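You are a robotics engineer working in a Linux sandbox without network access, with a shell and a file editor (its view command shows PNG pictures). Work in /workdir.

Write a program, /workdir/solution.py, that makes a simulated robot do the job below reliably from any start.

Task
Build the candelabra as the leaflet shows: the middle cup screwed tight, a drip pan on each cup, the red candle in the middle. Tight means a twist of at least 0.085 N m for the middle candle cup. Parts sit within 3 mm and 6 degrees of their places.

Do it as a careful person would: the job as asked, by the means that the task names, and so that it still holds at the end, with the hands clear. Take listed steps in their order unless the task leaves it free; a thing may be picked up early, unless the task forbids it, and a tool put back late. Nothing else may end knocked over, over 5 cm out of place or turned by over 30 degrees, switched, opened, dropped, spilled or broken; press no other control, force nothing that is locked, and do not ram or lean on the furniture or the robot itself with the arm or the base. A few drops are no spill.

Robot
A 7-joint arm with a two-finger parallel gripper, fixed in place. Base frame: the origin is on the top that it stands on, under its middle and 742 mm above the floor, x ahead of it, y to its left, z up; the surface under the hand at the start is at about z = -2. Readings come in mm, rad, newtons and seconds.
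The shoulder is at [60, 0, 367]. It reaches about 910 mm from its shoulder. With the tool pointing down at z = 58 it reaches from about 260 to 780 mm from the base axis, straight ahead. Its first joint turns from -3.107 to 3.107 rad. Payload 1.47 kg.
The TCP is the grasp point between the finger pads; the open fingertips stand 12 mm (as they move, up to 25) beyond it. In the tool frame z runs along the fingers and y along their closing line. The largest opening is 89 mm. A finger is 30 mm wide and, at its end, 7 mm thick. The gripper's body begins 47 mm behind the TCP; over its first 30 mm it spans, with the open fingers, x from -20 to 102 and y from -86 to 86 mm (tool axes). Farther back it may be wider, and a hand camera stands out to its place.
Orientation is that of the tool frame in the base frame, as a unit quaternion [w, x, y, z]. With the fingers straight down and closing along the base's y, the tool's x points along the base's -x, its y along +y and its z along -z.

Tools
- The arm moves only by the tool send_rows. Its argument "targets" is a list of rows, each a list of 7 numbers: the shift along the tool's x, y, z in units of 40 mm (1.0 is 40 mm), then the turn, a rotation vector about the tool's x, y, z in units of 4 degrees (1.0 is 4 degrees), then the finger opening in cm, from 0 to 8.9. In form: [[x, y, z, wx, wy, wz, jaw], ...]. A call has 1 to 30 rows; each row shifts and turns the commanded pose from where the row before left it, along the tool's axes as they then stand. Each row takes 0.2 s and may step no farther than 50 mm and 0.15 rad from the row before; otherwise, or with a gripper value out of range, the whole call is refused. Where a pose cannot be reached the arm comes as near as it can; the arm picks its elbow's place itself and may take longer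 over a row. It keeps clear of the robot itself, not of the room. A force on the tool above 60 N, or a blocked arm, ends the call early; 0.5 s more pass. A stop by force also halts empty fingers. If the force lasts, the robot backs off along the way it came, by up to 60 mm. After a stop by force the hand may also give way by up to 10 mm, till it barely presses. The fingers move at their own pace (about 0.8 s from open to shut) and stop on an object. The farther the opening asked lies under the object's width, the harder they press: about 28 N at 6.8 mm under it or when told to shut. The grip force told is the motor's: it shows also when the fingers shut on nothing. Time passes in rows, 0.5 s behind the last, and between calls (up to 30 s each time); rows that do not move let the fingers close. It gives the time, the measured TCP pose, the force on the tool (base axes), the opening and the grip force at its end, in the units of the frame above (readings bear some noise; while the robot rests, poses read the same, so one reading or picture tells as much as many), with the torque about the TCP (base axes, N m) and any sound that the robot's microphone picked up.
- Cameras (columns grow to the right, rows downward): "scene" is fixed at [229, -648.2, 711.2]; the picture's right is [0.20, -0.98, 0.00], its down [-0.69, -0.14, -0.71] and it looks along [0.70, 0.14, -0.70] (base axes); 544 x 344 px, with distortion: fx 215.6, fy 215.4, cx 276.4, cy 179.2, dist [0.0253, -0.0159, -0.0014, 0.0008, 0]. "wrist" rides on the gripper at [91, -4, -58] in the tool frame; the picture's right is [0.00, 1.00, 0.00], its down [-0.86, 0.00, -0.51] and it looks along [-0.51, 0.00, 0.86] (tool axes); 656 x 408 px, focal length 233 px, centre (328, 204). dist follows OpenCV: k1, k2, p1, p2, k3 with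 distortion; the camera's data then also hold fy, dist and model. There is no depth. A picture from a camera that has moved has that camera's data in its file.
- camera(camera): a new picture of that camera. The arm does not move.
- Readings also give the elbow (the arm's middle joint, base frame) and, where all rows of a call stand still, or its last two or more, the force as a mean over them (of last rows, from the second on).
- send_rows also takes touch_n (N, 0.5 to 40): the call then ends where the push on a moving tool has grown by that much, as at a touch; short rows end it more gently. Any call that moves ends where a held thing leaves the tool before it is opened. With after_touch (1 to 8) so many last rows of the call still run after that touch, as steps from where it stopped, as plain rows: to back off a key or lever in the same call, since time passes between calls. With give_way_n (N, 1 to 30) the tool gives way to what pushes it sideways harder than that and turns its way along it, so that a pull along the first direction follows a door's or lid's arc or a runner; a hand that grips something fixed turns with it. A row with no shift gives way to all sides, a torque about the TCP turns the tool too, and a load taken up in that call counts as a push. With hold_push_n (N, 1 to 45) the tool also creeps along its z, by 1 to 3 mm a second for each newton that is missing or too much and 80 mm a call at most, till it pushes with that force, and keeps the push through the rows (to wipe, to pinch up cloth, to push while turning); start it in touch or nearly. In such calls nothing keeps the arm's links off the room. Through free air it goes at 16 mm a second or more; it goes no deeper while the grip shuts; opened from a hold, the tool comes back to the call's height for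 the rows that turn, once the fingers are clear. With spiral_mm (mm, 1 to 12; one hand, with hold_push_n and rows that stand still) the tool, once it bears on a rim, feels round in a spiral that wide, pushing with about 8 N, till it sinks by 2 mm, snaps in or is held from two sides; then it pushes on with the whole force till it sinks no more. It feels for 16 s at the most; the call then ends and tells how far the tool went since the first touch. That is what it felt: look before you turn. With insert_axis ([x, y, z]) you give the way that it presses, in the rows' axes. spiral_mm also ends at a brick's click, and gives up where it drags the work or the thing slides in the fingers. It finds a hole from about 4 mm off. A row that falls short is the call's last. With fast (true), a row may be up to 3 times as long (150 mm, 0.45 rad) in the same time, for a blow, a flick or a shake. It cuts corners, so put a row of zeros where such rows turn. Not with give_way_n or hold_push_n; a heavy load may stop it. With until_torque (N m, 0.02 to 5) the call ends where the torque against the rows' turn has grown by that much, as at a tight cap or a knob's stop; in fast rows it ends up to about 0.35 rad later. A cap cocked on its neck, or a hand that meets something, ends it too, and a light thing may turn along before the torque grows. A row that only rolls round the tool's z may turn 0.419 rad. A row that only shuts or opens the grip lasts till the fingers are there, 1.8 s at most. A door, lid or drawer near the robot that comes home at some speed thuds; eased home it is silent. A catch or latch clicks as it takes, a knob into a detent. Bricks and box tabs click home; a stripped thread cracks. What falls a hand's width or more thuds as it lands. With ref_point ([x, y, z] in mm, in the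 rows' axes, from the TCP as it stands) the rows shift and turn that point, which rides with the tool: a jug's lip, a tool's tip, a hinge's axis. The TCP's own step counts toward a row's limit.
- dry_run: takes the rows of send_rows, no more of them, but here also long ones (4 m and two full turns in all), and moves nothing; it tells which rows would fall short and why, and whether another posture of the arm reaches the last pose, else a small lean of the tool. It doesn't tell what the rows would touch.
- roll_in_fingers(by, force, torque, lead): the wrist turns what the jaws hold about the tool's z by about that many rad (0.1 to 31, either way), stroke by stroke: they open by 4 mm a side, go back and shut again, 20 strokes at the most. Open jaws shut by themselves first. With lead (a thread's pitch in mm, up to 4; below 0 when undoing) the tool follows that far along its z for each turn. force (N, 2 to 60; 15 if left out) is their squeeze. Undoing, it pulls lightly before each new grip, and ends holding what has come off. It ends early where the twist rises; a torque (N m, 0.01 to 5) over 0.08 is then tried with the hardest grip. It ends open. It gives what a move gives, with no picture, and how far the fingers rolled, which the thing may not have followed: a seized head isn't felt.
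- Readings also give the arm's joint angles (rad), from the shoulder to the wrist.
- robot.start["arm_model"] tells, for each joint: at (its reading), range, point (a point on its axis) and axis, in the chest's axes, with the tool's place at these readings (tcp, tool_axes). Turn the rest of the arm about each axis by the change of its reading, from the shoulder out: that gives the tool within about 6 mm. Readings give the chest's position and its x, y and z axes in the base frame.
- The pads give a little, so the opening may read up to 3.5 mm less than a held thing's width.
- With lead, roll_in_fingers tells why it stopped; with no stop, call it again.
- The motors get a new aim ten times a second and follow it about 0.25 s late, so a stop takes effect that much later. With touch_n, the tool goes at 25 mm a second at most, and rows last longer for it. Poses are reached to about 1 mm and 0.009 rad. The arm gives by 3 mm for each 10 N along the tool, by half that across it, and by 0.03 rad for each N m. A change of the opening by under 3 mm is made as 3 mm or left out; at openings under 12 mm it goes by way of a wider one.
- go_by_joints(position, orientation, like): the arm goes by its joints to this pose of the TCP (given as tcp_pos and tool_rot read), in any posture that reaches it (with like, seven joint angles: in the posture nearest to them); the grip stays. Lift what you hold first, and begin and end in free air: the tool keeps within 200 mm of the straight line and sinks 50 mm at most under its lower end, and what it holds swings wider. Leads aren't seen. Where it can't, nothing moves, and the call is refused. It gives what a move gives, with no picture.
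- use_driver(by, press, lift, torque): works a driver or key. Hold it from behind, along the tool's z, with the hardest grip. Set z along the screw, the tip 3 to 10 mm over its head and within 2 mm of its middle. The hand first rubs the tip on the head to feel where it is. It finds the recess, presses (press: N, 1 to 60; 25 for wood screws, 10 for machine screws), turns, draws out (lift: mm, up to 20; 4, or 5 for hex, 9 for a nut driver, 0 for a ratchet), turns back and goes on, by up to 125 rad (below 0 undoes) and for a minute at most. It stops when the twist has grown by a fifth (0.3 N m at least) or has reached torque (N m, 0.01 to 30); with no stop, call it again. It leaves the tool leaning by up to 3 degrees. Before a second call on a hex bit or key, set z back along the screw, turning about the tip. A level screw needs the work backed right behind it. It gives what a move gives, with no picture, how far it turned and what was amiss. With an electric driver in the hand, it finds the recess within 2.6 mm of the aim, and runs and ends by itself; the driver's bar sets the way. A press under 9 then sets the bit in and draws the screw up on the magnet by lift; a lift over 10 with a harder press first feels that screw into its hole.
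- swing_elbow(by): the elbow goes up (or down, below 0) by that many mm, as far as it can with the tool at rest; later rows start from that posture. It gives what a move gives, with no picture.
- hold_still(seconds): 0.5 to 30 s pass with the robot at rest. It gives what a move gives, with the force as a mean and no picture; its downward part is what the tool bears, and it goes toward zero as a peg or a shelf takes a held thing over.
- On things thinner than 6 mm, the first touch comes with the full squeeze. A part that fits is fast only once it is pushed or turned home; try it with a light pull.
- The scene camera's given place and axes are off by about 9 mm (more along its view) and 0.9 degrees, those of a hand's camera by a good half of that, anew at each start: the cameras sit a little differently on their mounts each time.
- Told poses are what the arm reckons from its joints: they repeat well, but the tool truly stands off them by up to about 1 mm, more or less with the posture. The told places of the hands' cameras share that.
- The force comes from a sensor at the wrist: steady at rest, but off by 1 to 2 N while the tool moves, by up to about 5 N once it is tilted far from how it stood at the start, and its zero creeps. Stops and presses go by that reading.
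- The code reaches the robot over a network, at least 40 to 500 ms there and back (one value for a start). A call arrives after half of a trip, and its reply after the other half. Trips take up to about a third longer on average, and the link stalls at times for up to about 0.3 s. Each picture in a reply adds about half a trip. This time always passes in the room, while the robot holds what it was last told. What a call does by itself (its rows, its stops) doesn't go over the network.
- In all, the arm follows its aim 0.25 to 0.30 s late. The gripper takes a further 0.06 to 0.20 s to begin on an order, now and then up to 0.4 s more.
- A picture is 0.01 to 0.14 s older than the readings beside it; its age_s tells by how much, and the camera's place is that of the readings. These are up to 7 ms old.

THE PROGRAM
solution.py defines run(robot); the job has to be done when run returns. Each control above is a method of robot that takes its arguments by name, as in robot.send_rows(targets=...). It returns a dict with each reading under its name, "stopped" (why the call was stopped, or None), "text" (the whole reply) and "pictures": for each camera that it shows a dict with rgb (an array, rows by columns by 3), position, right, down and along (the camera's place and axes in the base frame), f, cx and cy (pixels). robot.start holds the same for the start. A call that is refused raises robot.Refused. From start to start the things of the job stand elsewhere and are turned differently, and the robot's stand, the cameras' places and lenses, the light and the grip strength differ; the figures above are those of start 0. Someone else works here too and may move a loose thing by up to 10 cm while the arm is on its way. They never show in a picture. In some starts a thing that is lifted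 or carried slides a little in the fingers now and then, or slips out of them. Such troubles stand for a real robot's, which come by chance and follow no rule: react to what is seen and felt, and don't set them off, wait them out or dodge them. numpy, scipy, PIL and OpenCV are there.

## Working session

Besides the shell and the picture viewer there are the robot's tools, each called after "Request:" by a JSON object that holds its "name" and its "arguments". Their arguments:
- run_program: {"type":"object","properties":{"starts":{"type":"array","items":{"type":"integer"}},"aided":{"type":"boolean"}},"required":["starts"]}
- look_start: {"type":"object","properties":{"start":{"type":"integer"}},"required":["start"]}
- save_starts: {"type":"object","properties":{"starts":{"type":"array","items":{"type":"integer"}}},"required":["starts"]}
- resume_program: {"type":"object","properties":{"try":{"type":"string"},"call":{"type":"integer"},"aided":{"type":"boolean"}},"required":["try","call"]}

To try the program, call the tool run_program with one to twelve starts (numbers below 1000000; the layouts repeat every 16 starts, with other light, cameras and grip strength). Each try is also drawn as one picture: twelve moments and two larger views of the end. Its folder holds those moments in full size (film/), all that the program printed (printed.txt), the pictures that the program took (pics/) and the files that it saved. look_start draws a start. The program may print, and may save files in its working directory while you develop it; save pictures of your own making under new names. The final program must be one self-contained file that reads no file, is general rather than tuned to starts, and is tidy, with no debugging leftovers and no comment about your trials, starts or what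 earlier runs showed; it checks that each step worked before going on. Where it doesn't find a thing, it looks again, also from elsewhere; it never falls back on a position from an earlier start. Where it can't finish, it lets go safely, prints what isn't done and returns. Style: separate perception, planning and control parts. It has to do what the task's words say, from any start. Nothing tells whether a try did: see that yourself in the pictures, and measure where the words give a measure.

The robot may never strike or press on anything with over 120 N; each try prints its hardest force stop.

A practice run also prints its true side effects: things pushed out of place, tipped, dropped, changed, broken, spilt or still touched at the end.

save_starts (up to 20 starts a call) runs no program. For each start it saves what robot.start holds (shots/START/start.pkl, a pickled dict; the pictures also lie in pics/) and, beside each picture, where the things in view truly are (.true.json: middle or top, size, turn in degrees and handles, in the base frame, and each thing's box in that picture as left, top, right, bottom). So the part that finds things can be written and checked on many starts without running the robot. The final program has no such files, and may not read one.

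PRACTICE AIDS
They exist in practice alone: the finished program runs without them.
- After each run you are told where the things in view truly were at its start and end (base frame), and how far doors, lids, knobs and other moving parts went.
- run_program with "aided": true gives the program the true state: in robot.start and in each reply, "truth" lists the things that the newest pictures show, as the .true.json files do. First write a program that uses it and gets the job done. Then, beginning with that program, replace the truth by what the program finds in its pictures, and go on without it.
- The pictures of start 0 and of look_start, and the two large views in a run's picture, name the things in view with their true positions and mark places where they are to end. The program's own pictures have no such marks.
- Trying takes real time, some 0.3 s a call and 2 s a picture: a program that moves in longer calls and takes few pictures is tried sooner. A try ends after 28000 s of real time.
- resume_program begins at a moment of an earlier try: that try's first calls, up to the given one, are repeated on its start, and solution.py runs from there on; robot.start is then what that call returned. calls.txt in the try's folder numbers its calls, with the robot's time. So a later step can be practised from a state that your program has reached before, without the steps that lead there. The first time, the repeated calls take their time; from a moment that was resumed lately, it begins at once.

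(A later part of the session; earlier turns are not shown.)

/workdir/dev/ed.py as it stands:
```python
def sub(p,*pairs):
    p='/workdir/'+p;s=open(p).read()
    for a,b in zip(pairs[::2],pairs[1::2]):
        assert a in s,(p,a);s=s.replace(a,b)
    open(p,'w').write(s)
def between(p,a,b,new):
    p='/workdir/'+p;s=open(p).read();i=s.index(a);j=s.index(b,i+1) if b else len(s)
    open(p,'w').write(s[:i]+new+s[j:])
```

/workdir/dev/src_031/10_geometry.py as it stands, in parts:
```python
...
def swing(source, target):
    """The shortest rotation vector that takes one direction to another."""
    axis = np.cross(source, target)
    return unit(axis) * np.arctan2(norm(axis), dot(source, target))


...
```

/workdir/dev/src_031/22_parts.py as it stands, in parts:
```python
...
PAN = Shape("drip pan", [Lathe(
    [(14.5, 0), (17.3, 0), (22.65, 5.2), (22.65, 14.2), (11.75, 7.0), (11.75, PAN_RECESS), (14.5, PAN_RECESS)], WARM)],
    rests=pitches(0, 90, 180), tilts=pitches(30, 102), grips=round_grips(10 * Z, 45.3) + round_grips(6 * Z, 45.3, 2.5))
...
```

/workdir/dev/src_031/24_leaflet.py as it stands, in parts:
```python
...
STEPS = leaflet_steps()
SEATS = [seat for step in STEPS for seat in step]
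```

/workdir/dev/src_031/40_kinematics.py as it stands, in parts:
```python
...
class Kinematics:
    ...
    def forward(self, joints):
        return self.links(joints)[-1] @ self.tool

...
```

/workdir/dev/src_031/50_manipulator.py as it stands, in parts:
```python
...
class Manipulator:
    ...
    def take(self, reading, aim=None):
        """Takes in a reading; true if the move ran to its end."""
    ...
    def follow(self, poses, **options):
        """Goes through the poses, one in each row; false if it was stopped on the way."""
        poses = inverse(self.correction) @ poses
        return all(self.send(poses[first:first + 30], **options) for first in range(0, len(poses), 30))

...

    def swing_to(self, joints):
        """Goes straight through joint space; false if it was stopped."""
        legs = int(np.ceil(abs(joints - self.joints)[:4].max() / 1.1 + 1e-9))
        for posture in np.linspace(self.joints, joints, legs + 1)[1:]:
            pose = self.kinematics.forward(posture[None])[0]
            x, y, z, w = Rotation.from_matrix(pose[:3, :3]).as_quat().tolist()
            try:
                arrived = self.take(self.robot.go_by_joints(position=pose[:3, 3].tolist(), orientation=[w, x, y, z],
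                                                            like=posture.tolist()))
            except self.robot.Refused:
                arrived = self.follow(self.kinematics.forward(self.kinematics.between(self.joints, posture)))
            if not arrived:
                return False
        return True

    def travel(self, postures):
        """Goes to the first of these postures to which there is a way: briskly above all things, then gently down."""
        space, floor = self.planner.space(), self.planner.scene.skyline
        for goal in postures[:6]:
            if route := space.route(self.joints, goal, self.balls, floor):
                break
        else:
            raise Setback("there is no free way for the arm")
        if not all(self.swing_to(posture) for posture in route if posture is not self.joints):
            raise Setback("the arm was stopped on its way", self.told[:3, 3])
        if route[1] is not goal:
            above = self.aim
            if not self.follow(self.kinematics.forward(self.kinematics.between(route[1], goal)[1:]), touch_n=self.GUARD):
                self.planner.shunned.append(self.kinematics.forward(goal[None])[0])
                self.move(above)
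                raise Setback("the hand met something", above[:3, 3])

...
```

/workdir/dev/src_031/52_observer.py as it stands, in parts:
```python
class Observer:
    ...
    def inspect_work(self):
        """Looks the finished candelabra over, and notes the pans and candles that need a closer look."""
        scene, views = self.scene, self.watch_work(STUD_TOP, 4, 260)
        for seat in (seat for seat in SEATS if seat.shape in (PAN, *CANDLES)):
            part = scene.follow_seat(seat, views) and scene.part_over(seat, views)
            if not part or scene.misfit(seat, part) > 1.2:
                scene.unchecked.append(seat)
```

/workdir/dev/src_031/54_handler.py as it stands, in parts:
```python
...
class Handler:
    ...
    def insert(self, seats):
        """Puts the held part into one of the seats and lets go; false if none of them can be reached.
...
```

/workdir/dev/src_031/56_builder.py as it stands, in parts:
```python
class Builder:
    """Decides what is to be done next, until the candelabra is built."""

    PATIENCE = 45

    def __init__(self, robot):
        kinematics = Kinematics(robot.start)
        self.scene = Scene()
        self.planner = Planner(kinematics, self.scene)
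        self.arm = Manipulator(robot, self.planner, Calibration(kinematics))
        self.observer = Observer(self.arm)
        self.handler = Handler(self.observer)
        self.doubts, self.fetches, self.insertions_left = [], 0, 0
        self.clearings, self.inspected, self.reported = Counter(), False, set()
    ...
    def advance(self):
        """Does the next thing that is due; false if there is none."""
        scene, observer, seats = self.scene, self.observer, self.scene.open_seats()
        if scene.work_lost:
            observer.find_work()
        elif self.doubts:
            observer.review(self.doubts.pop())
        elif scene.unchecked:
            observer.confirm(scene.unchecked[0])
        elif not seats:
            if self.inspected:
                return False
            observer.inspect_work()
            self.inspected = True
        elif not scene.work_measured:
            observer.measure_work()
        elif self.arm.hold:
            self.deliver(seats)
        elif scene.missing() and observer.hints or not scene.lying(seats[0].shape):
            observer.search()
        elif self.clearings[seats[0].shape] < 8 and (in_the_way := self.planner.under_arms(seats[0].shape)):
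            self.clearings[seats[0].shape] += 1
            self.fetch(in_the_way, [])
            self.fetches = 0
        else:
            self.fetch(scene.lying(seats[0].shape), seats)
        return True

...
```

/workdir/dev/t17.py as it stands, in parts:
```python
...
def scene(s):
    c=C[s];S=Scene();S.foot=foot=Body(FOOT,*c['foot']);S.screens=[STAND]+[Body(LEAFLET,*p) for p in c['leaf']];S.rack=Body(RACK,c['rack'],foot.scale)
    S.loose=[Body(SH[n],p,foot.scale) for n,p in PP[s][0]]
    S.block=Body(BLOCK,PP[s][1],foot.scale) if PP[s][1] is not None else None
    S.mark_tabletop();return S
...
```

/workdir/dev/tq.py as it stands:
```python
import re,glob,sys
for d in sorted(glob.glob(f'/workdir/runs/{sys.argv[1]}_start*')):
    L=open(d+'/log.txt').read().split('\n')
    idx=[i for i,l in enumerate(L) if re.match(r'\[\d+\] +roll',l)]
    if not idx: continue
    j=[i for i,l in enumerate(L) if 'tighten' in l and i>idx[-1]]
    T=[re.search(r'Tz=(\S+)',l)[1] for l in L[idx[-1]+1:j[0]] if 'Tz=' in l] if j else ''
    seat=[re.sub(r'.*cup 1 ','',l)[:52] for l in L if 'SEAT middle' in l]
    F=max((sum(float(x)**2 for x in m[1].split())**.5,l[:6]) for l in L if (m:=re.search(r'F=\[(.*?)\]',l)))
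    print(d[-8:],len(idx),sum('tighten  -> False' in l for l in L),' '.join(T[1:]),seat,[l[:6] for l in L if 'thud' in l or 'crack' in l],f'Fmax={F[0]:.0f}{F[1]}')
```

```bash
cd /workdir && grep -h -B1 -A3 "REFUSED" runs/031_*/log.txt runs/026_*/log.txt | cut -c1-330 | head -70; cat src/40_kinematics.py
```

```text
[124]     go_b dq=0.03 dp=1.8 t=328 p=[470.2 213.8 241.3] F=[ 1.  -1.5  0.4] w=35.1 Tz=0.08   
[124] REFUSED go_by_joints it found no way there; nothing moved
[125]     send n=30 sum=[ 12.18 -41.22  21.49]  t=336 p=[474.6 261.7 228.8] F=[0.1 0.3 0.3] w=35.1 Tz=0.0   
[126]     send n=30 sum=[ -1.37 -35.75   9.82]  t=343 p=[474.8 298.7 222.2] F=[-0.1 -0.1  0.5] w=35.1 Tz=0.02   
[127]     send n=30 sum=[-10.02 -25.15  -2.87]  t=350 p=[473.9 326.2 221.9] F=[ 0.1 -0.1  0.6] w=35.1 Tz=0.01   
--
[250]     go_b dq=0.02 dp=0.4 t=469 p=[ 232.7 -425.6  225.9] F=[ 0.3 -0.2 -0.7] w=7.6 Tz=0.01   
[250] REFUSED go_by_joints it found no way there; nothing moved
[251]     send n=30 sum=[101.86  37.06  14.95]  t=476 p=[ 337.8 -388.2  209.9] F=[ 0.4  0.1 -0.8] w=7.6 Tz=0.0   
[252]     send n=30 sum=[ 91.7 -61.    5.1]  t=483 p=[ 427.3 -318.3  205.9] F=[ 0.5  0.2 -0.6] w=7.6 Tz=-0.01   
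[253]     send n=16 sum=[ 16.06 -56.94  -2.7 ]  t=487 p=[ 466.1 -267.7  209. ] F=[ 2.1  2.9 -1.3] w=7.6 Tz=-0.13   
--
[90]     go_b dq=0.03 dp=0.2 t=216 p=[497.1 244.7 240.2] F=[ 0.   0.1 -0.4] w=34.8 Tz=0.0   
[90] REFUSED go_by_joints it found no way there; nothing moved
[91]     send n=30 sum=[ 1.61 34.41 22.57]  t=223 p=[512.7 214.3 216.2] F=[ 0.   0.2 -0.5] w=34.8 Tz=0.0   
[92]     send n=30 sum=[33.27 39.99  9.75]  t=230 p=[519.7 161.9 210.4] F=[ 0.   0.  -0.3] w=34.8 Tz=0.0   
[93]     send n=30 sum=[64.44 16.18  1.55]  t=237 p=[517.4  96.8 227. ] F=[ 0.1  0.1 -0.5] w=34.8 Tz=0.0   
--
[630]     go_b dq=0.06 dp=0.6 t=1202 p=[310.9 270.2 224.7] F=[ 0.4 -0.4 -1. ] w=26.8 Tz=0.03   
[630] REFUSED go_by_joints it found no way there; nothing moved
[631]     send n=30 sum=[105.7  -63.77 -11.43]  t=1209 p=[396.7 183.6 201. ] F=[ 0.2 -0.6 -1.1] w=26.8 Tz=0.03   
[632]     send n=30 sum=[ 88.06 -23.74   4.11]  t=1216 p=[466.7 125.6 205.7] F=[ 0.  -0.4 -1.3] w=26.8 Tz=0.05   
[633]     send n=30 sum=[45.7  -3.87  8.92]  t=1223 p=[508.1 106.8 215.4] F=[ 0.  -0.2 -1.1] w=26.8 Tz=0.07   
--
[542]     go_b dq=0.01 dp=0.5 t=1106 p=[ 565.8 -190.3  224.5] F=[ 0.1  0.6 -1.2] w=28.8 Tz=-0.01   
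[542] REFUSED go_by_joints it found no way there; nothing moved
[543]     send n=30 sum=[-48.58  49.55 -10.01]  t=1113 p=[ 522.1 -244.5  231.9] F=[ 0.2  0.9 -1. ] w=28.8 Tz=-0.07   
[544]     send n=30 sum=[-40.21  70.06 -29.17]  t=1120 p=[ 451.4 -304.2  248.3] F=[-3. -6. -4.] w=28.8 Tz=0.27   
[544] put_down SETBACK the arm was stopped on its way
--
[544] === advance [middle cup] real=1038 cpu=100
[544] REFUSED go_by_joints it found no way there; nothing moved
[545]     send n=30 sum=[ -0.82 -50.14  32.3 ]  t=1127 p=[ 487.3 -260.1  214.8] F=[ 0.6  0.3 -0.9] w=28.8 Tz=-0.02   
[545] review SETBACK the arm was stopped on its way
[545] === advance [middle cup] real=1044 cpu=100
--
[144] === advance [hub] real=490 cpu=69
[144] REFUSED go_by_joints it found no way there; nothing moved
[145]     send n=30 sum=[ 21.64  20.66 -26.91]  t=343 p=[ 439.8 -247.4  125.6] F=[-1.1 -1.4 -6.3] w=56.8 Tz=0.17   
[146]     send n=30 sum=[ 25.02  12.09 -31.89]  t=350 p=[ 441.7 -254.6  167.6] F=[-0.9 -1.3 -5.4] w=56.8 Tz=0.16   
[147]     send n=30 sum=[ 16.55  -1.32 -29.  ]  t=357 p=[ 442.6 -248.9  200.6] F=[-0.8 -1.6 -5.4] w=56.8 Tz=0.18   
--
[149]     send n=3 sum=[-0.99 -2.4  -1.01]  t=366 p=[ 442.1 -226.7  215.4] F=[-0.4 -1.8 -5.6] w=56.8 Tz=0.18   
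[149] REFUSED go_by_joints it found no way there; nothing moved
[150]     send n=30 sum=[  9.71 -52.5   11.22]  t=373 p=[ 481.5 -189.6  212.2] F=[-0.9 -1.7 -5.5] w=56.8 Tz=0.14   
[151]     send n=30 sum=[-11.94 -44.7    2.73]  t=380 p=[ 507.5 -150.7  207.7] F=[-0.6 -1.5 -5.3] w=56.8 Tz=0.07   
[152]     send n=30 sum=[-23.29 -29.25  -9.49]  t=386 p=[ 523.7 -116.1  210. ] F=[-0.8 -1.4 -5. ] w=56.8 Tz=0.02   
--
[599]     go_b dq=0.02 dp=0.6 t=1264 p=[714.  -28.2 222.9] F=[-0.5 -1.  -0.7] w=30.4 Tz=-0.05   
[599] REFUSED go_by_joints it found no way there; nothing moved
[600]     send n=30 sum=[-0.76 18.39 32.03]  t=1271 p=[692.  -37.2 195.7] F=[-0.7 -1.2 -0.5] w=30.4 Tz=-0.06   
[601]     send n=30 sum=[ 4.39 12.22  1.87]  t=1278 p=[682.3 -45.  200.3] F=[-0.1 -1.7 -0.3] w=30.4 Tz=-0.11   
[602]     send n=30 sum=[ 10.14  -1.08 -25.86]  t=1285 p=[690.2 -32.7 223.8] F=[-0.5 -1.8 -0.4] w=30.4 Tz=0.02   
--
[291]     go_b dq=0.02 dp=0.2 t=569 p=[388.3 -94.8 224.1] F=[-1.9 -1.3 -1.1] w=31.1 Tz=-0.08   
[291] REFUSED go_by_joints it found no way there; nothing moved
[292]     send n=30 sum=[ 54.45 -69.2    6.52]  t=576 p=[440.7 -23.7 211.4] F=[-1.4 -2.6  0.3] w=31.1 Tz=-0.21   
[293]     send n=30 sum=[ 79.55  21.49 -16.69]  t=582 p=[523.9 -25.  230.3] F=[ 0.3 -2.1  1. ] w=31.1 Tz=0.07   
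[294]     send n=25 sum=[ 22.55  74.69 -27.06]  t=588 p=[575.8 -88.2 244.5] F=[ 1.8 -0.9  0.7] w=31.1 Tz=0.22   
--
[89]     go_b dq=0.08 dp=0.9 t=182 p=[496.8 243.1 238.7] F=[-0.3  0.9 -0.9] w=34.5 Tz=-0.06   
[89] REFUSED go_by_joints it found no way there; nothing moved
[90]     send n=30 sum=[-0.64 29.47 21.55]  t=189 p=[509.8 218.1 215.1] F=[-0.1  0.1 -0.2] w=34.5 Tz=0.0   
[91]     send n=30 sum=[33.02 40.34  8.86]  t=196 p=[516.1 164.5 207.8] F=[0.1 0.1 0. ] w=34.5 Tz=0.0   
[92]     send n=30 sum=[68.82 15.26  1.33]  t=202 p=[515.5  95.1 225.1] F=[ 0.3 -0.4  1.1] w=34.5 Tz=-0.03   
--
[226] === advance [first arm] real=612 cpu=77
[226] REFUSED go_by_joints it found no way there; nothing moved
[227]     send n=30 sum=[-110.81    8.    -31.91]  t=474 p=[ 557.7 -120.4  169.8] F=[-1.2 -0.6  0.3] w=27.9 Tz=0.11   
[228]     send n=30 sum=[-88.    15.03 -31.93]  t=481 p=[ 529.7 -184.1  233. ] F=[-1.2 -0.7  0.9] w=27.9 Tz=0.12   
# =====================================================================================
# Planning
# =====================================================================================

DOWN = turn(np.pi * X)


def leaning(azimuth, lean, roll=0.0):
    """The tool pointing down and leaning outward; at no roll its camera is on the outer side."""
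    about = np.multiply.outer
    return turn(about(azimuth, Z)) @ turn(about(lean, -Y)) @ turn(about(roll, Z)) @ DOWN


class Kinematics:
    """The arm's forward and inverse kinematics, for many postures at once."""

    LEVER = 200.0
    STRAIGHTEST_ELBOW = 0.56

    def __init__(self, start):
        model = start["arm_model"]
        chest = frame(np.array(start["chest axes"]).T, start["chest position"])
        self.at = np.array(model["at"])
        self.low, self.high = (np.array(model["range"]) + [0.08, -0.08]).T
        self.low[3] = self.STRAIGHTEST_ELBOW
        self.points = apply(chest, np.array(model["point"]))
        self.axes = unit(np.array(model["axis"]) @ chest[:3, :3].T)
        _, tool_y, tool_z = np.array(model["tool_axes"])
        self.tool = chest @ axes_frame(tool_y, tool_z, model["tcp"])
        self.shoulder = self.points[0]
        self.skews = np.cross(np.eye(3), self.axes[:, None])

    def azimuth(self, point):
        return yaw_of(point - self.shoulder)

    def radius(self, point):
        return norm((point - self.shoulder)[..., :2], axis=-1)

    def within_reach(self, tools):
        """Whether the wrist, which can circle the tool's axis, can be within an arm's length of the shoulder."""
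        wrist = apply(inverse(self.tool), self.points[5])
        to_shoulder = self.shoulder - tools[..., :3, 3]
        along = dot(to_shoulder, tools[..., :3, 2])
        across = np.sqrt(abs(dot(to_shoulder, to_shoulder) - along ** 2))
        length = norm(self.points[[0, 5]] - self.points[3], axis=1).sum()
        return np.hypot(along - wrist[2], across - norm(wrist[:2])) < length - 2

    def links(self, joints):
        """How each link has moved from the model's posture: (7, postures, 4, 4)."""
        moved, result = np.eye(4), []
        for angle, skew, point in zip((joints - self.at).T, self.skews, self.points):
            angle = angle[:, None, None]
            rotation = np.eye(3) + np.sin(angle) * skew + (1 - np.cos(angle)) * (skew @ skew)
            moved = moved @ frame(rotation, point - rotation @ point)
            result.append(moved)
        return np.array(result)

    def forward(self, joints):
        return self.links(joints)[-1] @ self.tool

    @staticmethod
    def between(start, goal):
        """Postures along a straight way through joint space, some 15 mm of the hand's way apart."""
        return np.linspace(start, goal, 2 + int(abs(goal - start) @ [50, 50, 30, 30, 20, 20, 8]))

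    def jacobians(self, links):
        axes = np.einsum("jnab,jb->nja", links[..., :3, :3], self.axes)
        points = np.einsum("jnab,jb->nja", links[..., :3, :], np.c_[self.points, np.ones(7)])
        tcp = (links[-1] @ self.tool)[:, None, :3, 3]
        return np.swapaxes(np.concatenate([np.cross(axes, tcp - points) / self.LEVER, axes], 2), 1, 2)

    def first_guess(self, poses):
        flange = poses[:, :3, 3] - 250 * poses[:, :3, 2]
        joints = np.tile([0, 0.3, 0, 1.8, 0, 0.8, 0], (len(poses), 1))
        joints[:, 0] = self.azimuth(flange)
        rest = inverse(self.forward(joints)) @ poses
        joints[:, 6] = np.arctan2(rest[:, 1, 0] - rest[:, 0, 1], rest[:, 0, 0] + rest[:, 1, 1])
        return joints

    def solve(self, poses, joints=None, rounds=16):
        """Postures with the elbow up that come nearest to the poses, and which of them get there."""
        joints = self.first_guess(poses) if joints is None else np.broadcast_to(joints, (len(poses), 7))
        for number in range(rounds):
            links = self.links(joints)
            tool, jacobian = links[-1] @ self.tool, self.jacobians(links)
            error = np.c_[(poses - tool)[:, :3, 3] / self.LEVER,
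                          np.cross(tool[:, :3, :3], poses[:, :3, :3], axis=1).sum(2) / 2]
            drift = -joints * [0, 0, 0.5, 0, 0.05, 0, 0] * (number < rounds - 5)
            square = jacobian @ np.swapaxes(jacobian, 1, 2) + (2e-4 + 0.05 * dot(error, error))[:, None, None] * np.eye(6)
            effort = np.linalg.solve(square, error[..., None] - jacobian @ drift[..., None])
            step = drift + (jacobian * effort).sum(1)
            joints = joints + step / np.maximum(abs(step).max(1, keepdims=True) / 0.5, 1)
            joints[:, 6] = wrap(joints[:, 6])
            joints[:, :6] = joints[:, :6].clip(self.low[:6], self.high[:6])
        return joints, (norm(error, axis=1) < 2e-3) & (abs(joints[:, 6]) < self.high[6])

    def strain(self, joints):
        """How awkward the postures are: near a joint's end, near to losing a direction of motion, or elbow out."""
        weakest = np.linalg.svd(self.jacobians(self.links(joints)), compute_uv=False)[:, -1]
        room = np.minimum(joints - self.low, self.high - joints)
        return ramp(weakest, 0.3, 0.05) ** 2 + (ramp(room, 0.3, 0) ** 2).sum(1) + abs(joints) @ [0, 0, 1.5, 0, 0.05, 0, 0.05]

    def balls(self, joints):
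        """Balls that enclose the elbow, the forearm and the wrist: their centres and radii."""
        links = self.links(joints)
        across = np.array([[-1], [0], [1]])
        elbow = self.points[3] + 35 * across * self.axes[3]
        forearm = self.points[4] - np.outer(np.arange(40, 341, 30), self.axes[4])
        wrist = self.points[5] + 45 * across * self.axes[5]
        centres = np.hstack([apply_each(links[3], np.vstack([elbow, forearm])), apply_each(links[4], wrist)])
        return centres, np.repeat([62, 50, 50], [len(elbow), len(forearm), len(wrist)])
```

```bash
cd /workdir && cat dev/ed.py && python3 - <<'E'
import sys;sys.path.insert(0,'dev')
from ed import *
s=open('src/50_manipulator.py').read()
a=s.index('    def swing_to(self, joints):');b=s.index('    def travel(self, postures):')
s=s[:a]+'''    def swing_leg(self, posture, halvings=2):
        """One leg of a swing. If the robot refuses it, it is halved, and at last followed gently by rows."""
        pose = self.kinematics.forward(posture[None])[0]
        x, y, z, w = Rotation.from_matrix(pose[:3, :3]).as_quat().tolist()
        try:
            reading = self.robot.go_by_joints(position=pose[:3, 3].tolist(), orientation=[w, x, y, z], like=posture.tolist())
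        except self.robot.Refused:
            if halvings:
                return all(self.swing_leg(end, halvings - 1) for end in ((self.joints + posture) / 2, posture))
            return self.follow(self.kinematics.forward(self.kinematics.between(self.joints, posture)), touch_n=2 * self.GUARD)
        return self.take(reading)

    def swing_to(self, joints):
        """Goes straight through joint space; false if it was stopped."""
        legs = int(np.ceil(abs(joints - self.joints)[:4].max() / 1.1 + 1e-9))
        return all(self.swing_leg(posture) for posture in np.linspace(self.joints, joints, legs + 1)[1:])

'''+s[b:]
open('src/50_manipulator.py','w').write(s)
sub('src/56_builder.py','''        elif not seats:
            if self.inspected:
                return False
            observer.inspect_work()
            self.inspected = True
''','''        elif not (self.inspected or self.arm.hold) and seats in self.INSPECTED_BEFORE:
            observer.inspect_work()
            self.inspected = True
        elif not seats:
            return False
''','''    PATIENCE = 45
''','''    PATIENCE = 45
    INSPECTED_BEFORE = [step for step in STEPS if step[0].shape in CANDLES] + [[]]
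''')
sub('src/52_observer.py','''"""Looks the finished candelabra over, and notes''','''"""Looks the candelabra over, and notes''','''for seat in (seat for seat in SEATS if seat.shape in (PAN, *CANDLES)):''','''for seat in [seat for seat in scene.mounted if seat.shape in (PAN, *CANDLES)]:''')
E
cat src/10_geometry.py src/32_calibration.py; python3 dev/tq.py 031 | cut -c1-330
```

```text
def sub(p,*pairs):
    p='/workdir/'+p;s=open(p).read()
    for a,b in zip(pairs[::2],pairs[1::2]):
        assert a in s,(p,a);s=s.replace(a,b)
    open(p,'w').write(s)
def between(p,a,b,new):
    p='/workdir/'+p;s=open(p).read();i=s.index(a);j=s.index(b,i+1) if b else len(s)
    open(p,'w').write(s[:i]+new+s[j:])
import copy
import itertools
from collections import Counter
from functools import cache, cached_property

import cv2
import numpy as np
from scipy import ndimage, optimize
from scipy.spatial import Delaunay, cKDTree
from scipy.spatial.transform import Rotation

cv2.setNumThreads(1)


# =====================================================================================
# Geometry
# =====================================================================================

X, Y, Z = np.eye(3)
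ORIGIN = np.zeros(3)
norm = np.linalg.norm
rad = np.radians


def unit(v):
    v = np.asarray(v, float)
    return v / np.maximum(norm(v, axis=-1, keepdims=True), 1e-12)


def dot(a, b):
    return (a * b).sum(-1)


def wrap(angle, period=2 * np.pi):
    return (angle + period / 2) % period - period / 2


def ramp(value, low, high):
    return np.clip((value - low) / (high - low), 0, 1)


def frame(rotation=np.eye(3), position=ORIGIN):
    """A 4 x 4 pose, or a stack of them."""
    rotation, position = np.asarray(rotation, float), np.asarray(position, float)
    pose = np.zeros(np.broadcast_shapes(rotation.shape[:-2], position.shape[:-1]) + (4, 4))
    pose[..., :3, :3], pose[..., :3, 3], pose[..., 3, 3] = rotation, position, 1
    return pose


def shift(offset):
    return frame(position=offset)


def turn(rotvec):
    return frame(Rotation.from_rotvec(rotvec).as_matrix())


def rotvec_of(pose):
    return Rotation.from_matrix(pose[..., :3, :3]).as_rotvec()


def inverse(pose):
    back = np.swapaxes(pose[..., :3, :3], -1, -2)
    return frame(back, -(back @ pose[..., :3, 3:])[..., 0])


def apply(pose, points):
    return points @ pose[:3, :3].T + pose[:3, 3]


def apply_each(poses, points):
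    """The points under each pose of a stack: (poses, points, 3)."""
    return points @ np.swapaxes(poses[:, :3, :3], 1, 2) + poses[:, None, :3, 3]


def axes_frame(y_axis, z_axis, position=ORIGIN):
    """The pose with this z axis whose y axis is nearest to the one given."""
    z_axis = unit(z_axis)
    x_axis = unit(np.cross(y_axis, z_axis))
    columns = np.broadcast_arrays(x_axis, np.cross(z_axis, x_axis), z_axis)
    return frame(np.stack(columns, -1), position)


def turned_about(pose, rotvec, point):
    return shift(point) @ turn(rotvec) @ shift(-np.asarray(point)) @ pose


def swing(source, target):
    """The shortest rotation vector that takes one direction to another."""
    axis = np.cross(source, target)
    return unit(axis) * np.arctan2(norm(axis), dot(source, target))


def yaw_of(vector):
    return np.arctan2(vector[..., 1], vector[..., 0])


def heading(yaw):
    return np.stack([np.cos(yaw), np.sin(yaw), 0 * yaw], -1)


def angle_between(a, b):
    return np.arccos(np.clip(dot(unit(a), unit(b)), -1, 1))


def gap(a, b):
    """Distance and angle between two poses."""
    return norm(a[:3, 3] - b[:3, 3]), norm(rotvec_of(inverse(a) @ b))


def line_path(start, end, step=20.0, step_angle=0.13):
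    """Evenly spaced poses after start, up to and including end."""
    distance, angle = gap(start, end)
    count = int(max(1, np.ceil(distance / step), np.ceil(angle / step_angle)))
    share = np.arange(1, count + 1)[:, None] / count
    poses = start @ turn(share * rotvec_of(inverse(start) @ end))
    poses[:, :3, 3] = start[:3, 3] + share * (end[:3, 3] - start[:3, 3])
    return poses


def grid(*axes):
    return np.stack(np.meshgrid(*axes, indexing="ij"), -1).reshape(-1, len(axes)).astype(float)
def told_tool(reading):
    w, x, y, z = reading["tool_rot"]
    return frame(Rotation.from_quat([x, y, z, w]).as_matrix(), reading["tcp_pos"])


def matched_features(views, tolerance=np.inf):
    """Features that look alike in two views, of those whose sight lines meet to within so many pixels.

    Returns both views' numbers and both rays in camera axes.
    """
    groups = []
    for (i, a), (j, b) in itertools.combinations(enumerate(views), 2):
        (rays_a, looks_a), (rays_b, looks_b) = a.features, b.features
        if min(len(rays_a), len(rays_b)) < 3:
            continue
        planes = unit(np.cross(b.eye - a.eye, rays_a @ a.camera[:3, :3].T)) @ b.camera[:3, :3]
        apart = abs(planes.astype(np.float32) @ rays_b.T.astype(np.float32)) > tolerance / a.focal
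        unlike = 1 - looks_a @ looks_b.T + apart
        best, second = np.partition(unlike, 1, axis=1)[:, :2].T
        keep = best < np.minimum(0.45 * second, 0.16)
        groups.append((np.full(keep.sum(), i), np.full(keep.sum(), j), rays_a[keep], rays_b[unlike[keep].argmin(1)]))
    return joined(groups)


class Calibration:
    """How the wrist camera truly sits on the hand, and how far the joints' zeros are off."""

    SPREADS = np.r_[[6.0] * 3, [0.01] * 3, [0.002] * 5]

    def __init__(self, kinematics):
        self.kinematics = kinematics
        self.errors = np.zeros(11)
        self.told_mounts = []

    def correction(self, joints):
        """What takes told poses to true ones, for a stack of postures."""
        true = self.kinematics.forward(joints + np.r_[0, self.errors[6:], 0])
        return true @ inverse(self.kinematics.forward(joints))

    @property
    def seating(self):
        return shift(self.errors[:3]) @ turn(self.errors[3:6])

    @property
    def told_mount(self):
        mean = np.mean(self.told_mounts, 0)
        return axes_frame(*mean[:3, 1:].T)

    @property
    def mount(self):
        return self.told_mount @ self.seating

    def place(self, view):
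        nominal = self.correction(view.joints[None])[0] @ view.told
        view.camera, view.tool = nominal @ self.seating, nominal @ inverse(self.told_mount)
        vars(view).pop("hand", None)

    def sight_lines(self, views, matches):
        cameras = self.correction(np.array([v.joints for v in views])) @ [v.told for v in views] @ self.seating
        a, b, rays_a, rays_b = matches
        return (cameras[a, :3, 3], np.einsum("nij,nj->ni", cameras[a, :3, :3], rays_a),
                cameras[b, :3, 3], np.einsum("nij,nj->ni", cameras[b, :3, :3], rays_b))

    def misses(self, views, matches):
        """By how many pixels the two sight lines of each feature miss each other."""
        eye_a, a, eye_b, b = self.sight_lines(views, matches)
        plane_a, plane_b = np.cross(eye_a - eye_b, a), np.cross(eye_a - eye_b, b)
        return views[0].focal * dot(plane_a, b) / np.sqrt(dot(plane_a, plane_a) + dot(plane_b, plane_b) + 1)

    def tcp_by_fingers(self, views, offsets):
        """Where the outlines of the open fingers put the TCP, in the camera's frame; they are sought at these offsets."""
        fixed = [copy.copy(view) for view in views if view.opening > WIDE_OPEN - 0.5]
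        for view in fixed:
            view.camera, view.hand = self.mount, []
        fingers, few = fingers_at(np.eye(4), WIDE_OPEN), fixed[::1 + len(fixed) // 4]
        tries = [fit(fingers.at(shift(offset)), few, leeway(10, 0), reaches=(16, 10, 6, 3, 1.5)) for offset in offsets]
        fingers = fit(likeliest(tries, fixed, (), -1), fixed, leeway(10, 0), reaches=(3, 1.5, 1.5))
        return apply(inverse(self.mount), fingers.position)

    def solve(self, views):
        def residuals(scaled, matches, tcp):
            self.errors = scaled * self.SPREADS
            misses = self.misses(views, matches)
            tempered = np.sign(misses) * np.sqrt(np.log1p((misses / 0.5) ** 2))
            return np.r_[tempered, scaled, apply(self.mount, tcp) / 0.03]

        features = matched_features(views)
        for tolerance, offsets in ((10, grid([-9, 0, 9], [-5, 0, 5], np.arange(-27, 28, 9))), (2.5, [ORIGIN])):
            near = abs(self.misses(views, features)) < tolerance
            evidence = [column[near] for column in features], self.tcp_by_fingers(views, offsets)
            self.errors = self.SPREADS * optimize.least_squares(residuals, self.errors / self.SPREADS, args=evidence).x
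        for view in views:
            self.place(view)

    def feature_points(self, views):
        """The features that the views share, as points in space."""
        eye_a, a, eye_b, b = self.sight_lines(views, matched_features(views, 1.2))
        cosine = dot(a, b)
        depth = dot(eye_b - eye_a, a - cosine[:, None] * b) / (1 - cosine ** 2 + 1e-9)
        return (eye_a + depth[:, None] * a)[(cosine < np.cos(0.15)) & (depth > 60)]
_start26 3 0 -0.02 -0.02 0.07 0.08 0.07 0.08 0.21 -0.02 ['share=0.55 misfit=0.65 off=[0.57 0.86 1.17] deg=0.1 '] [] Fmax=5[191] 
_start28 3 0 0.01 0.01 0.14 0.16 0.14 0.15 0.24 0.01 ['share=0.59 misfit=0.16 off=[ 0.04  0.07 -0.37] deg=0'] [] Fmax=5[147] 
_start33 3 0 -0.01 -0.01 0.1 0.12 0.22 -0.01 ['share=0.91 misfit=0.28 off=[-0.51 -0.02  0.45] deg=0'] [] Fmax=4[141] 
_start34 3 0 0.03 0.03 0.19 0.19 0.2 0.03 ['share=0.90 misfit=0.43 off=[ 0.27 -0.74  0.66] deg=0'] [] Fmax=4[253] 
_start35 3 0 0.02 0.02 0.09 0.25 0.02 ['share=0.86 misfit=0.63 off=[-0.15  0.68  1.35] deg=0'] [] Fmax=5[143] 
_start36 3 0 -0.01 0.0 0.07 0.07 0.13 0.3 -0.01 ['share=0.82 misfit=0.40 off=[0.42 0.19 0.83] deg=0.1 '] [] Fmax=5[551] 
_start37 3 0 0.0 0.01 0.1 0.15 0.17 0.01 ['share=0.85 misfit=0.61 off=[-0.86 -0.14  1.19] deg=0'] [] Fmax=3[141] 
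_start38 4 0 0.0 0.01 0.1 0.08 0.1 0.26 0.01 ['share=0.79 misfit=0.45 off=[-1.02  0.3   0.18] deg=0'] [] Fmax=4[1037]
_start39 3 0 0.01 0.01 0.11 0.37 0.01 ['share=0.51 misfit=0.99 off=[0.97 0.09 2.16] deg=0.2 '] [] Fmax=8[544] 
_start40 3 0 -0.02 -0.01 0.24 -0.01 ['share=0.61 misfit=0.51 off=[-0.11  1.15 -0.4 ] deg=0'] [] Fmax=7[145] 
_start44 3 0 0.0 0.01 0.09 0.2 0.0 ['share=0.46 misfit=0.93 off=[ 0.04 -0.59 -2.16] deg=0'] [] Fmax=4[164] 
_start46 3 0 0.02 0.01 0.14 0.15 0.15 0.16 0.17 0.18 0.18 0.18 0.17 0.17 0.17 0.16 0.35 0.02 ['None'] [] Fmax=6[152] 
```

```bash
cd /workdir && cat src/20_solids.py src/38_hold.py
```

```text
# =====================================================================================
# Models of the parts and of the hand
# =====================================================================================

ROUND = 24


class Solid:
    """A solid swept from a flat counter-clockwise outline."""

    CREASE = rad(35)

    def __init__(self, outline, colour=None, pose=np.eye(4)):
        self.outline = np.array(outline, float)
        self.colour, self.pose = colour, pose
        self.sides = np.roll(self.outline, -1, 0) - self.outline
        self.normals = unit(self.sides[:, ::-1] * [1, -1])
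        before = np.roll(self.sides, 1, 0)
        self.bends = wrap(yaw_of(self.sides) - yaw_of(before))
        self.original = self

    def placed(self, pose):
        moved = copy.copy(self)
        moved.pose = pose @ self.pose
        return moved

    def section(self):
        return self.outline

    @cached_property
    def distance_table(self):
        corners = self.section()
        low, high = corners.min(0) - 20, corners.max(0) + 20
        cell = max(0.25, (high - low).max() / 400)
        axes = [np.arange(a, b, cell) for a, b in zip(low, high)]
        u, v = axes[0][:, None], axes[1][None, :]
        nearest, inside = np.inf, False
        for (u0, v0), (du, dv) in zip(corners, np.roll(corners, -1, 0) - corners + 1e-9):
            along = np.clip(((u - u0) * du + (v - v0) * dv) / (du * du + dv * dv), 0, 1)
            nearest = np.minimum(nearest, (u - u0 - along * du) ** 2 + (v - v0 - along * dv) ** 2)
            inside = inside ^ (((v0 > v) != (v0 + dv > v)) & (u < u0 + (v - v0) * du / dv))
        return low, cell, (np.sqrt(nearest) * np.where(inside, -1, 1)).astype(np.float32)

    def section_distance(self, u, v):
        low, cell, table = self.original.distance_table
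        u, v = (u - low[0]) / cell, (v - low[1]) / cell
        i, j = u.clip(0, table.shape[0] - 1), v.clip(0, table.shape[1] - 1)
        beyond = np.sqrt((u - i) ** 2 + (v - j) ** 2)
        return table[(i + 0.5).astype(int), (j + 0.5).astype(int)] + cell * beyond

    def side_samples(self, spacing):
        """Points along the outline, and the side that each lies on."""
        counts = np.round(norm(self.sides, axis=1) / spacing).astype(int)
        side, share = spread(counts)
        return self.outline[side] + share[:, None] * self.sides[side], side

    def crossed(self, origins, directions, near, far, depth):
        """Which rays pass deeper than depth into the solid between near and far."""
        steps = 1 / np.where(abs(directions) < 1e-9, 1e-9, directions)
        a, b = (self.low + depth - origins) * steps, (self.high - depth - origins) * steps
        enter = np.maximum(np.minimum(a, b).max(1), near)
        leave = np.minimum(np.maximum(a, b).min(1), far)
        hit = enter < leave
        if hit.any():
            along = enter[hit, None] + (leave - enter)[hit, None] * np.linspace(0.02, 0.98, 24)
            points = origins[hit, None] + along[..., None] * directions[hit, None]
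            hit[hit] = self.distance(points).min(1) < -depth
        return hit


def spread(counts):
    """For so many samples on each of several stretches: their stretch and their share of it."""
    owner = np.repeat(np.arange(len(counts)), counts)
    first = np.cumsum(counts) - counts
    return owner, (np.arange(len(owner)) - first[owner] + 0.5) / counts[owner]


def visible_corners(points, tangents, face_a, face_b, bends, eye):
    """Of edges between two faces, those that show as a contour or a crease."""
    sees_a, sees_b = dot(face_a, eye - points) > 0, dot(face_b, eye - points) > 0
    contour = (sees_a != sees_b) & (bends > 0)
    keep = contour | (sees_a & sees_b & (abs(bends) > Solid.CREASE))
    return points[keep], tangents[keep], (face_a + face_b)[keep], contour[keep]


def joined(groups):
    return [np.concatenate(column) for column in zip(*groups)]


class Lathe(Solid):
    """An outline of (radius, height) turned about z."""

    def __init__(self, *args):
        super().__init__(*args)
        radius, (bottom, top) = self.outline[:, 0].max(), np.sort(self.outline[:, 1])[[0, -1]]
        self.low, self.high = np.array([-radius, -radius, bottom]), np.array([radius, radius, top])

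    def section(self):
        on_axis = self.outline[:, :1] == 0
        return self.outline - on_axis * [self.high[0], 0]

    def distance(self, points):
        return self.section_distance(np.sqrt(points[..., 0] ** 2 + points[..., 1] ** 2), points[..., 2])

    @staticmethod
    def swept(flat, yaw):
        return flat[:, :1] * heading(yaw) + flat[:, 1:] * Z

    def surface(self, spacing):
        rings = np.vstack([self.outline, self.side_samples(spacing)[0]])
        ring, share = spread(np.ceil(2 * np.pi * rings[:, 0] / spacing).astype(int))
        return self.swept(rings[ring], 2 * np.pi * share)

    def edges(self, eye, spacing):
        ring, share = spread(np.ceil(2 * np.pi * self.outline[:, 0] / spacing).astype(int))
        yaw = 2 * np.pi * share
        groups = [visible_corners(self.swept(self.outline[ring], yaw), heading(yaw + np.pi / 2),
                                  self.swept(self.normals[ring - 1], yaw),
                                  self.swept(self.normals[ring], yaw), self.bends[ring], eye)]
        flat, side = self.side_samples(spacing)
        normal = self.normals[side]
        cosine = (dot(normal, flat) - normal[:, 1] * eye[2]) / (normal[:, 0] * norm(eye[:2]) + 1e-9)
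        keep = (abs(cosine) < 1) & (normal[:, 0] > 0)
        for sign in (-1, 1):
            yaw = yaw_of(eye) + sign * np.arccos(cosine[keep])
            groups.append((self.swept(flat[keep], yaw), self.swept(unit(self.sides[side[keep]]), yaw),
                           self.swept(normal[keep], yaw), np.ones(len(yaw), bool)))
        return joined(groups)


class Prism(Solid):
    """An outline of (x, z) drawn out to both sides along y."""

    def __init__(self, outline, width, *args):
        super().__init__(outline, *args)
        self.half = width / 2
        self.low = np.insert(self.outline.min(0), 1, -self.half)
        self.high = np.insert(self.outline.max(0), 1, self.half)

    def distance(self, points):
        flat = self.section_distance(points[..., 0], points[..., 2])
        across = abs(points[..., 1]) - self.half
        outside = np.sqrt(np.maximum(flat, 0) ** 2 + np.maximum(across, 0) ** 2)
        return outside + np.minimum(np.maximum(flat, across), 0)

    @staticmethod
    def swept(flat, y=0.0):
        return np.insert(flat, 1, y, axis=1)

    def surface(self, spacing):
        flat = np.vstack([self.outline, self.side_samples(spacing)[0]])
        layers = np.linspace(-self.half, self.half, int(np.ceil(2 * self.half / spacing)) + 1)
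        return np.vstack([self.swept(flat, y) for y in layers])

    def edges(self, eye, spacing):
        corner, share = spread(np.full(len(self.outline), int(np.ceil(2 * self.half / spacing))))
        groups = [visible_corners(self.swept(self.outline[corner], self.half * (2 * share - 1)),
                                  np.tile(Y, (len(corner), 1)), self.swept(self.normals[corner - 1]),
                                  self.swept(self.normals[corner]), self.bends[corner], eye)]
        flat, side = self.side_samples(spacing)
        for sign in (-1, 1):
            groups.append(visible_corners(self.swept(flat, sign * self.half), self.swept(unit(self.sides[side])),
                                          self.swept(self.normals[side]), sign * Y, np.pi / 2, eye))
        return joined(groups)


class Mark(Solid):
    """The rim of a hole, drawn in the plane z = 0; it has no volume."""

    def edges(self, eye, spacing):
        flat, side = self.side_samples(spacing / 2)
        keep = np.full(len(side), eye[2] > 0.25 * norm(eye))
        columns = [np.pad(a[keep], ((0, 0), (0, 1))) for a in (flat, unit(self.sides[side]), self.normals[side])]
        return columns + [np.zeros(keep.sum(), bool)]


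def box(low, high, colour=None):
    (x0, y0, z0), (x1, y1, z1) = low, high
    return Prism([(x0, z0), (x1, z0), (x1, z1), (x0, z1)], y1 - y0, colour, shift((y0 + y1) / 2 * Y))


class Grip:
    """Where a part can be held: the fingers close along the y axis of this place, to this width.

    play: the axes of the place about which the part can turn between the pads.
    """

    def __init__(self, place, width, cost, play="y"):
        self.place, self.width, self.cost, self.play = place, width, cost, play


class Shape:
    """A rigid thing.

    rests: the rotations in which it can lie on the table, the handiest first.
    tilts: rotations in which it can be let go so that it tips into a handier rest.
    folds: how often it repeats in a full turn about its z axis.
    """

    def __init__(self, name, solids, marks=(), rests=(), tilts=(), grips=(), folds=ROUND):
        self.name, self.solids, self.marks = name, list(solids), list(marks)
        self.rests, self.stances, self.grips, self.folds = rests, [*rests, *tilts], grips, folds

    @cached_property
    def bounds(self):
        corners = np.vstack([apply(s.pose, grid(*zip(s.low, s.high))) for s in self.solids])
        return corners.min(0), corners.max(0)

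    @cached_property
    def surface(self):
        return np.vstack([apply(s.pose, s.surface(6.0)) for s in self.solids])

    @property
    def middle(self):
        return np.mean(self.bounds, 0)

    @property
    def height(self):
        return self.bounds[1][2]


class Body:
    """A shape at a pose and a scale."""

    def __init__(self, shape, pose=np.eye(4), scale=1.0):
        self.shape, self.pose, self.scale = shape, pose, scale

    def at(self, pose):
        return Body(self.shape, pose, self.scale)

    def point(self, local):
        return apply(self.pose, self.scale * np.asarray(local, float))

    @property
    def position(self):
        return self.pose[:3, 3]

    @property
    def axis(self):
        return self.pose[:3, 2]

    @cached_property
    def middle(self):
        return self.point(self.shape.middle)

    @cached_property
    def radius(self):
        return self.scale * norm(np.subtract(*self.shape.bounds)) / 2

    @cached_property
    def surface(self):
        return self.point(self.shape.surface)

    def local(self, solid, points):
        return apply(inverse(solid.pose), (points - self.position) @ self.pose[:3, :3] / self.scale)

    def distance(self, points):
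        return self.scale * np.min([s.distance(self.local(s, points)) for s in self.shape.solids], 0)

    def crossed(self, origins, directions, near, far, depth):
        to_middle = self.middle - origins
        along = np.clip(dot(to_middle, directions), near, far)
        hit = np.zeros(len(origins), bool)
        if (norm(to_middle - along[:, None] * directions, axis=1) < self.radius - depth).any():
            for solid in self.shape.solids:
                hit |= solid.crossed(self.local(solid, origins), directions @ (self.pose @ solid.pose)[:3, :3],
                                     near / self.scale, far / self.scale, depth / self.scale)
        return hit

    def edges(self, eye, spacing):
        """Edges that face the eye: points, tangents, outward normals, contour flags and colours."""
        groups = []
        for solid in self.shape.solids + self.shape.marks:
            if solid.colour is not None:
                points, tangents, outward, contour = solid.edges(self.local(solid, eye), spacing / self.scale)
                rotation = (self.pose @ solid.pose)[:3, :3]
                groups.append((self.point(apply(solid.pose, points)), tangents @ rotation.T, outward @ rotation.T,
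                               contour, np.full(len(points), solid.colour)))
        return joined(groups)


def compound(name, bodies, pose):
    """Several bodies of one scale as a single body whose frame is the pose."""
    solids, marks = [], []
    for body in bodies:
        place = inverse(pose) @ body.pose
        place[:3, 3] /= body.scale
        solids += [solid.placed(place) for solid in body.shape.solids]
        marks += [mark.placed(place) for mark in body.shape.marks]
    return Body(Shape(name, solids, marks), pose, bodies[0].scale)
class Hold:
    """A part between the fingers, with its pose in the tool's frame."""

    SLIPS = ((0.85, grid([0], [0], [-4, 0, 4])),
             (0.72, grid([-4, 0, 4, 9], [-4, 0, 4], [-8, 0, 8])),
             (0.62, grid([0], [0], np.arange(-90, 91, 7.5))))

    def __init__(self, part, grip):
        place = part.pose @ grip.place
        point = part.point(grip.place[:3, 3])
        self.grip, self.width, self.certain = grip, part.scale * grip.width, True
        if "z" in grip.play:
            squaring = swing(place[:3, 2], unit(place[:3, 2] * [1, 0, 1]))
        else:
            squaring = swing(place[:3, 1], np.sign(place[1, 1]) * Y)
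        self.part = part.at(shift(-point[1] * Y) @ turned_about(part.pose, squaring, point))

    def body(self, tool):
        return self.part.at(tool @ self.part.pose)

    def pivot(self, tool):
        """The point about which the part can swivel."""
        return apply(tool, pad_contacts(self.part, np.eye(4)[None], self.width)[0][0])

    def best_fit(self, view, others, guesses, freedom, reaches):
        """Fits each guess, within what the fingers allow; returns the best and how far the view bears it out."""
        fits, pivot = [], self.pivot(view.tool)
        turning = [2 * freedom if axis in self.grip.play else 0.2 for axis in "xyz"]
        for guess in guesses:
            axes = axes_frame(view.tool[:3, 1], (guess.pose @ self.grip.place)[:3, 2])[:3, :3]
            body = fit(guess, [view], leeway((freedom, 0.1, freedom), turning, axes=axes), others, reaches, pivot)
            fits.append((body, Agreement(body, [view], others, 1.3, 0.7)))
        return max(fits, key=lambda pair: pair[1].evidence)

    def slipped(self, view, others, slips):
        """The best fit near the poses into which these slides (down, sideways) and swivels would bring the part."""
        body, pivot, closing = self.body(view.tool), self.pivot(view.tool), view.tool[:3, 1]
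        down = unit(closing[2] * closing - Z)
        guesses = [body.at(shift(drop * down + side * np.cross(closing, down)) @ turned_about(body.pose, rad(angle) * closing, pivot))
                   for drop, side, angle in slips]
        widest = np.clip(4 * view.focal / norm(body.surface - view.eye, axis=1).min(), 8, 24)
        return self.best_fit(view, others, guesses, 4, (widest, widest / 2, 4, 2, 1.5))

    def lookalike(self, view, others, body):
        """The best fit among the poses in which the end that is nearest to the camera looks much as it does in this one."""
        end = np.average(body.surface, 0, norm(body.surface - view.eye, axis=1) ** -12.0)
        guesses = [body.at(shift(depth * unit(end - view.eye)) @ turned_about(body.pose, rad(angle) * view.tool[:3, 1], end))
                   for depth, angle in grid(np.arange(-7.5, 8, 2.5), np.arange(-9, 10, 3))]
        return self.best_fit(view, others, guesses, 2, (4, 2, 1.5))

    def follow(self, view, others):
        """Takes up how the part now sits in the fingers; the farther it seems to have slipped, the better that has to fit."""
        best, agreement = self.best_fit(view, others, [self.body(view.tool)], 1, (4, 3, 1.5, 1.5))
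        for doubtful, slips in self.SLIPS:
            if agreement.share < doubtful:
                rival, challenge = self.slipped(view, others, slips)
                margin = 0.03 * np.sqrt(1 + norm(rival.surface - best.surface, axis=1).mean())
                if challenge.share > agreement.share + margin and challenge.evidence > agreement.evidence + 100 * margin:
                    best, agreement = self.lookalike(view, others, rival)
        self.certain = agreement.share > 0.5
        if self.certain:
            self.part = best.at(inverse(view.tool) @ best.pose)
        return agreement.share
```

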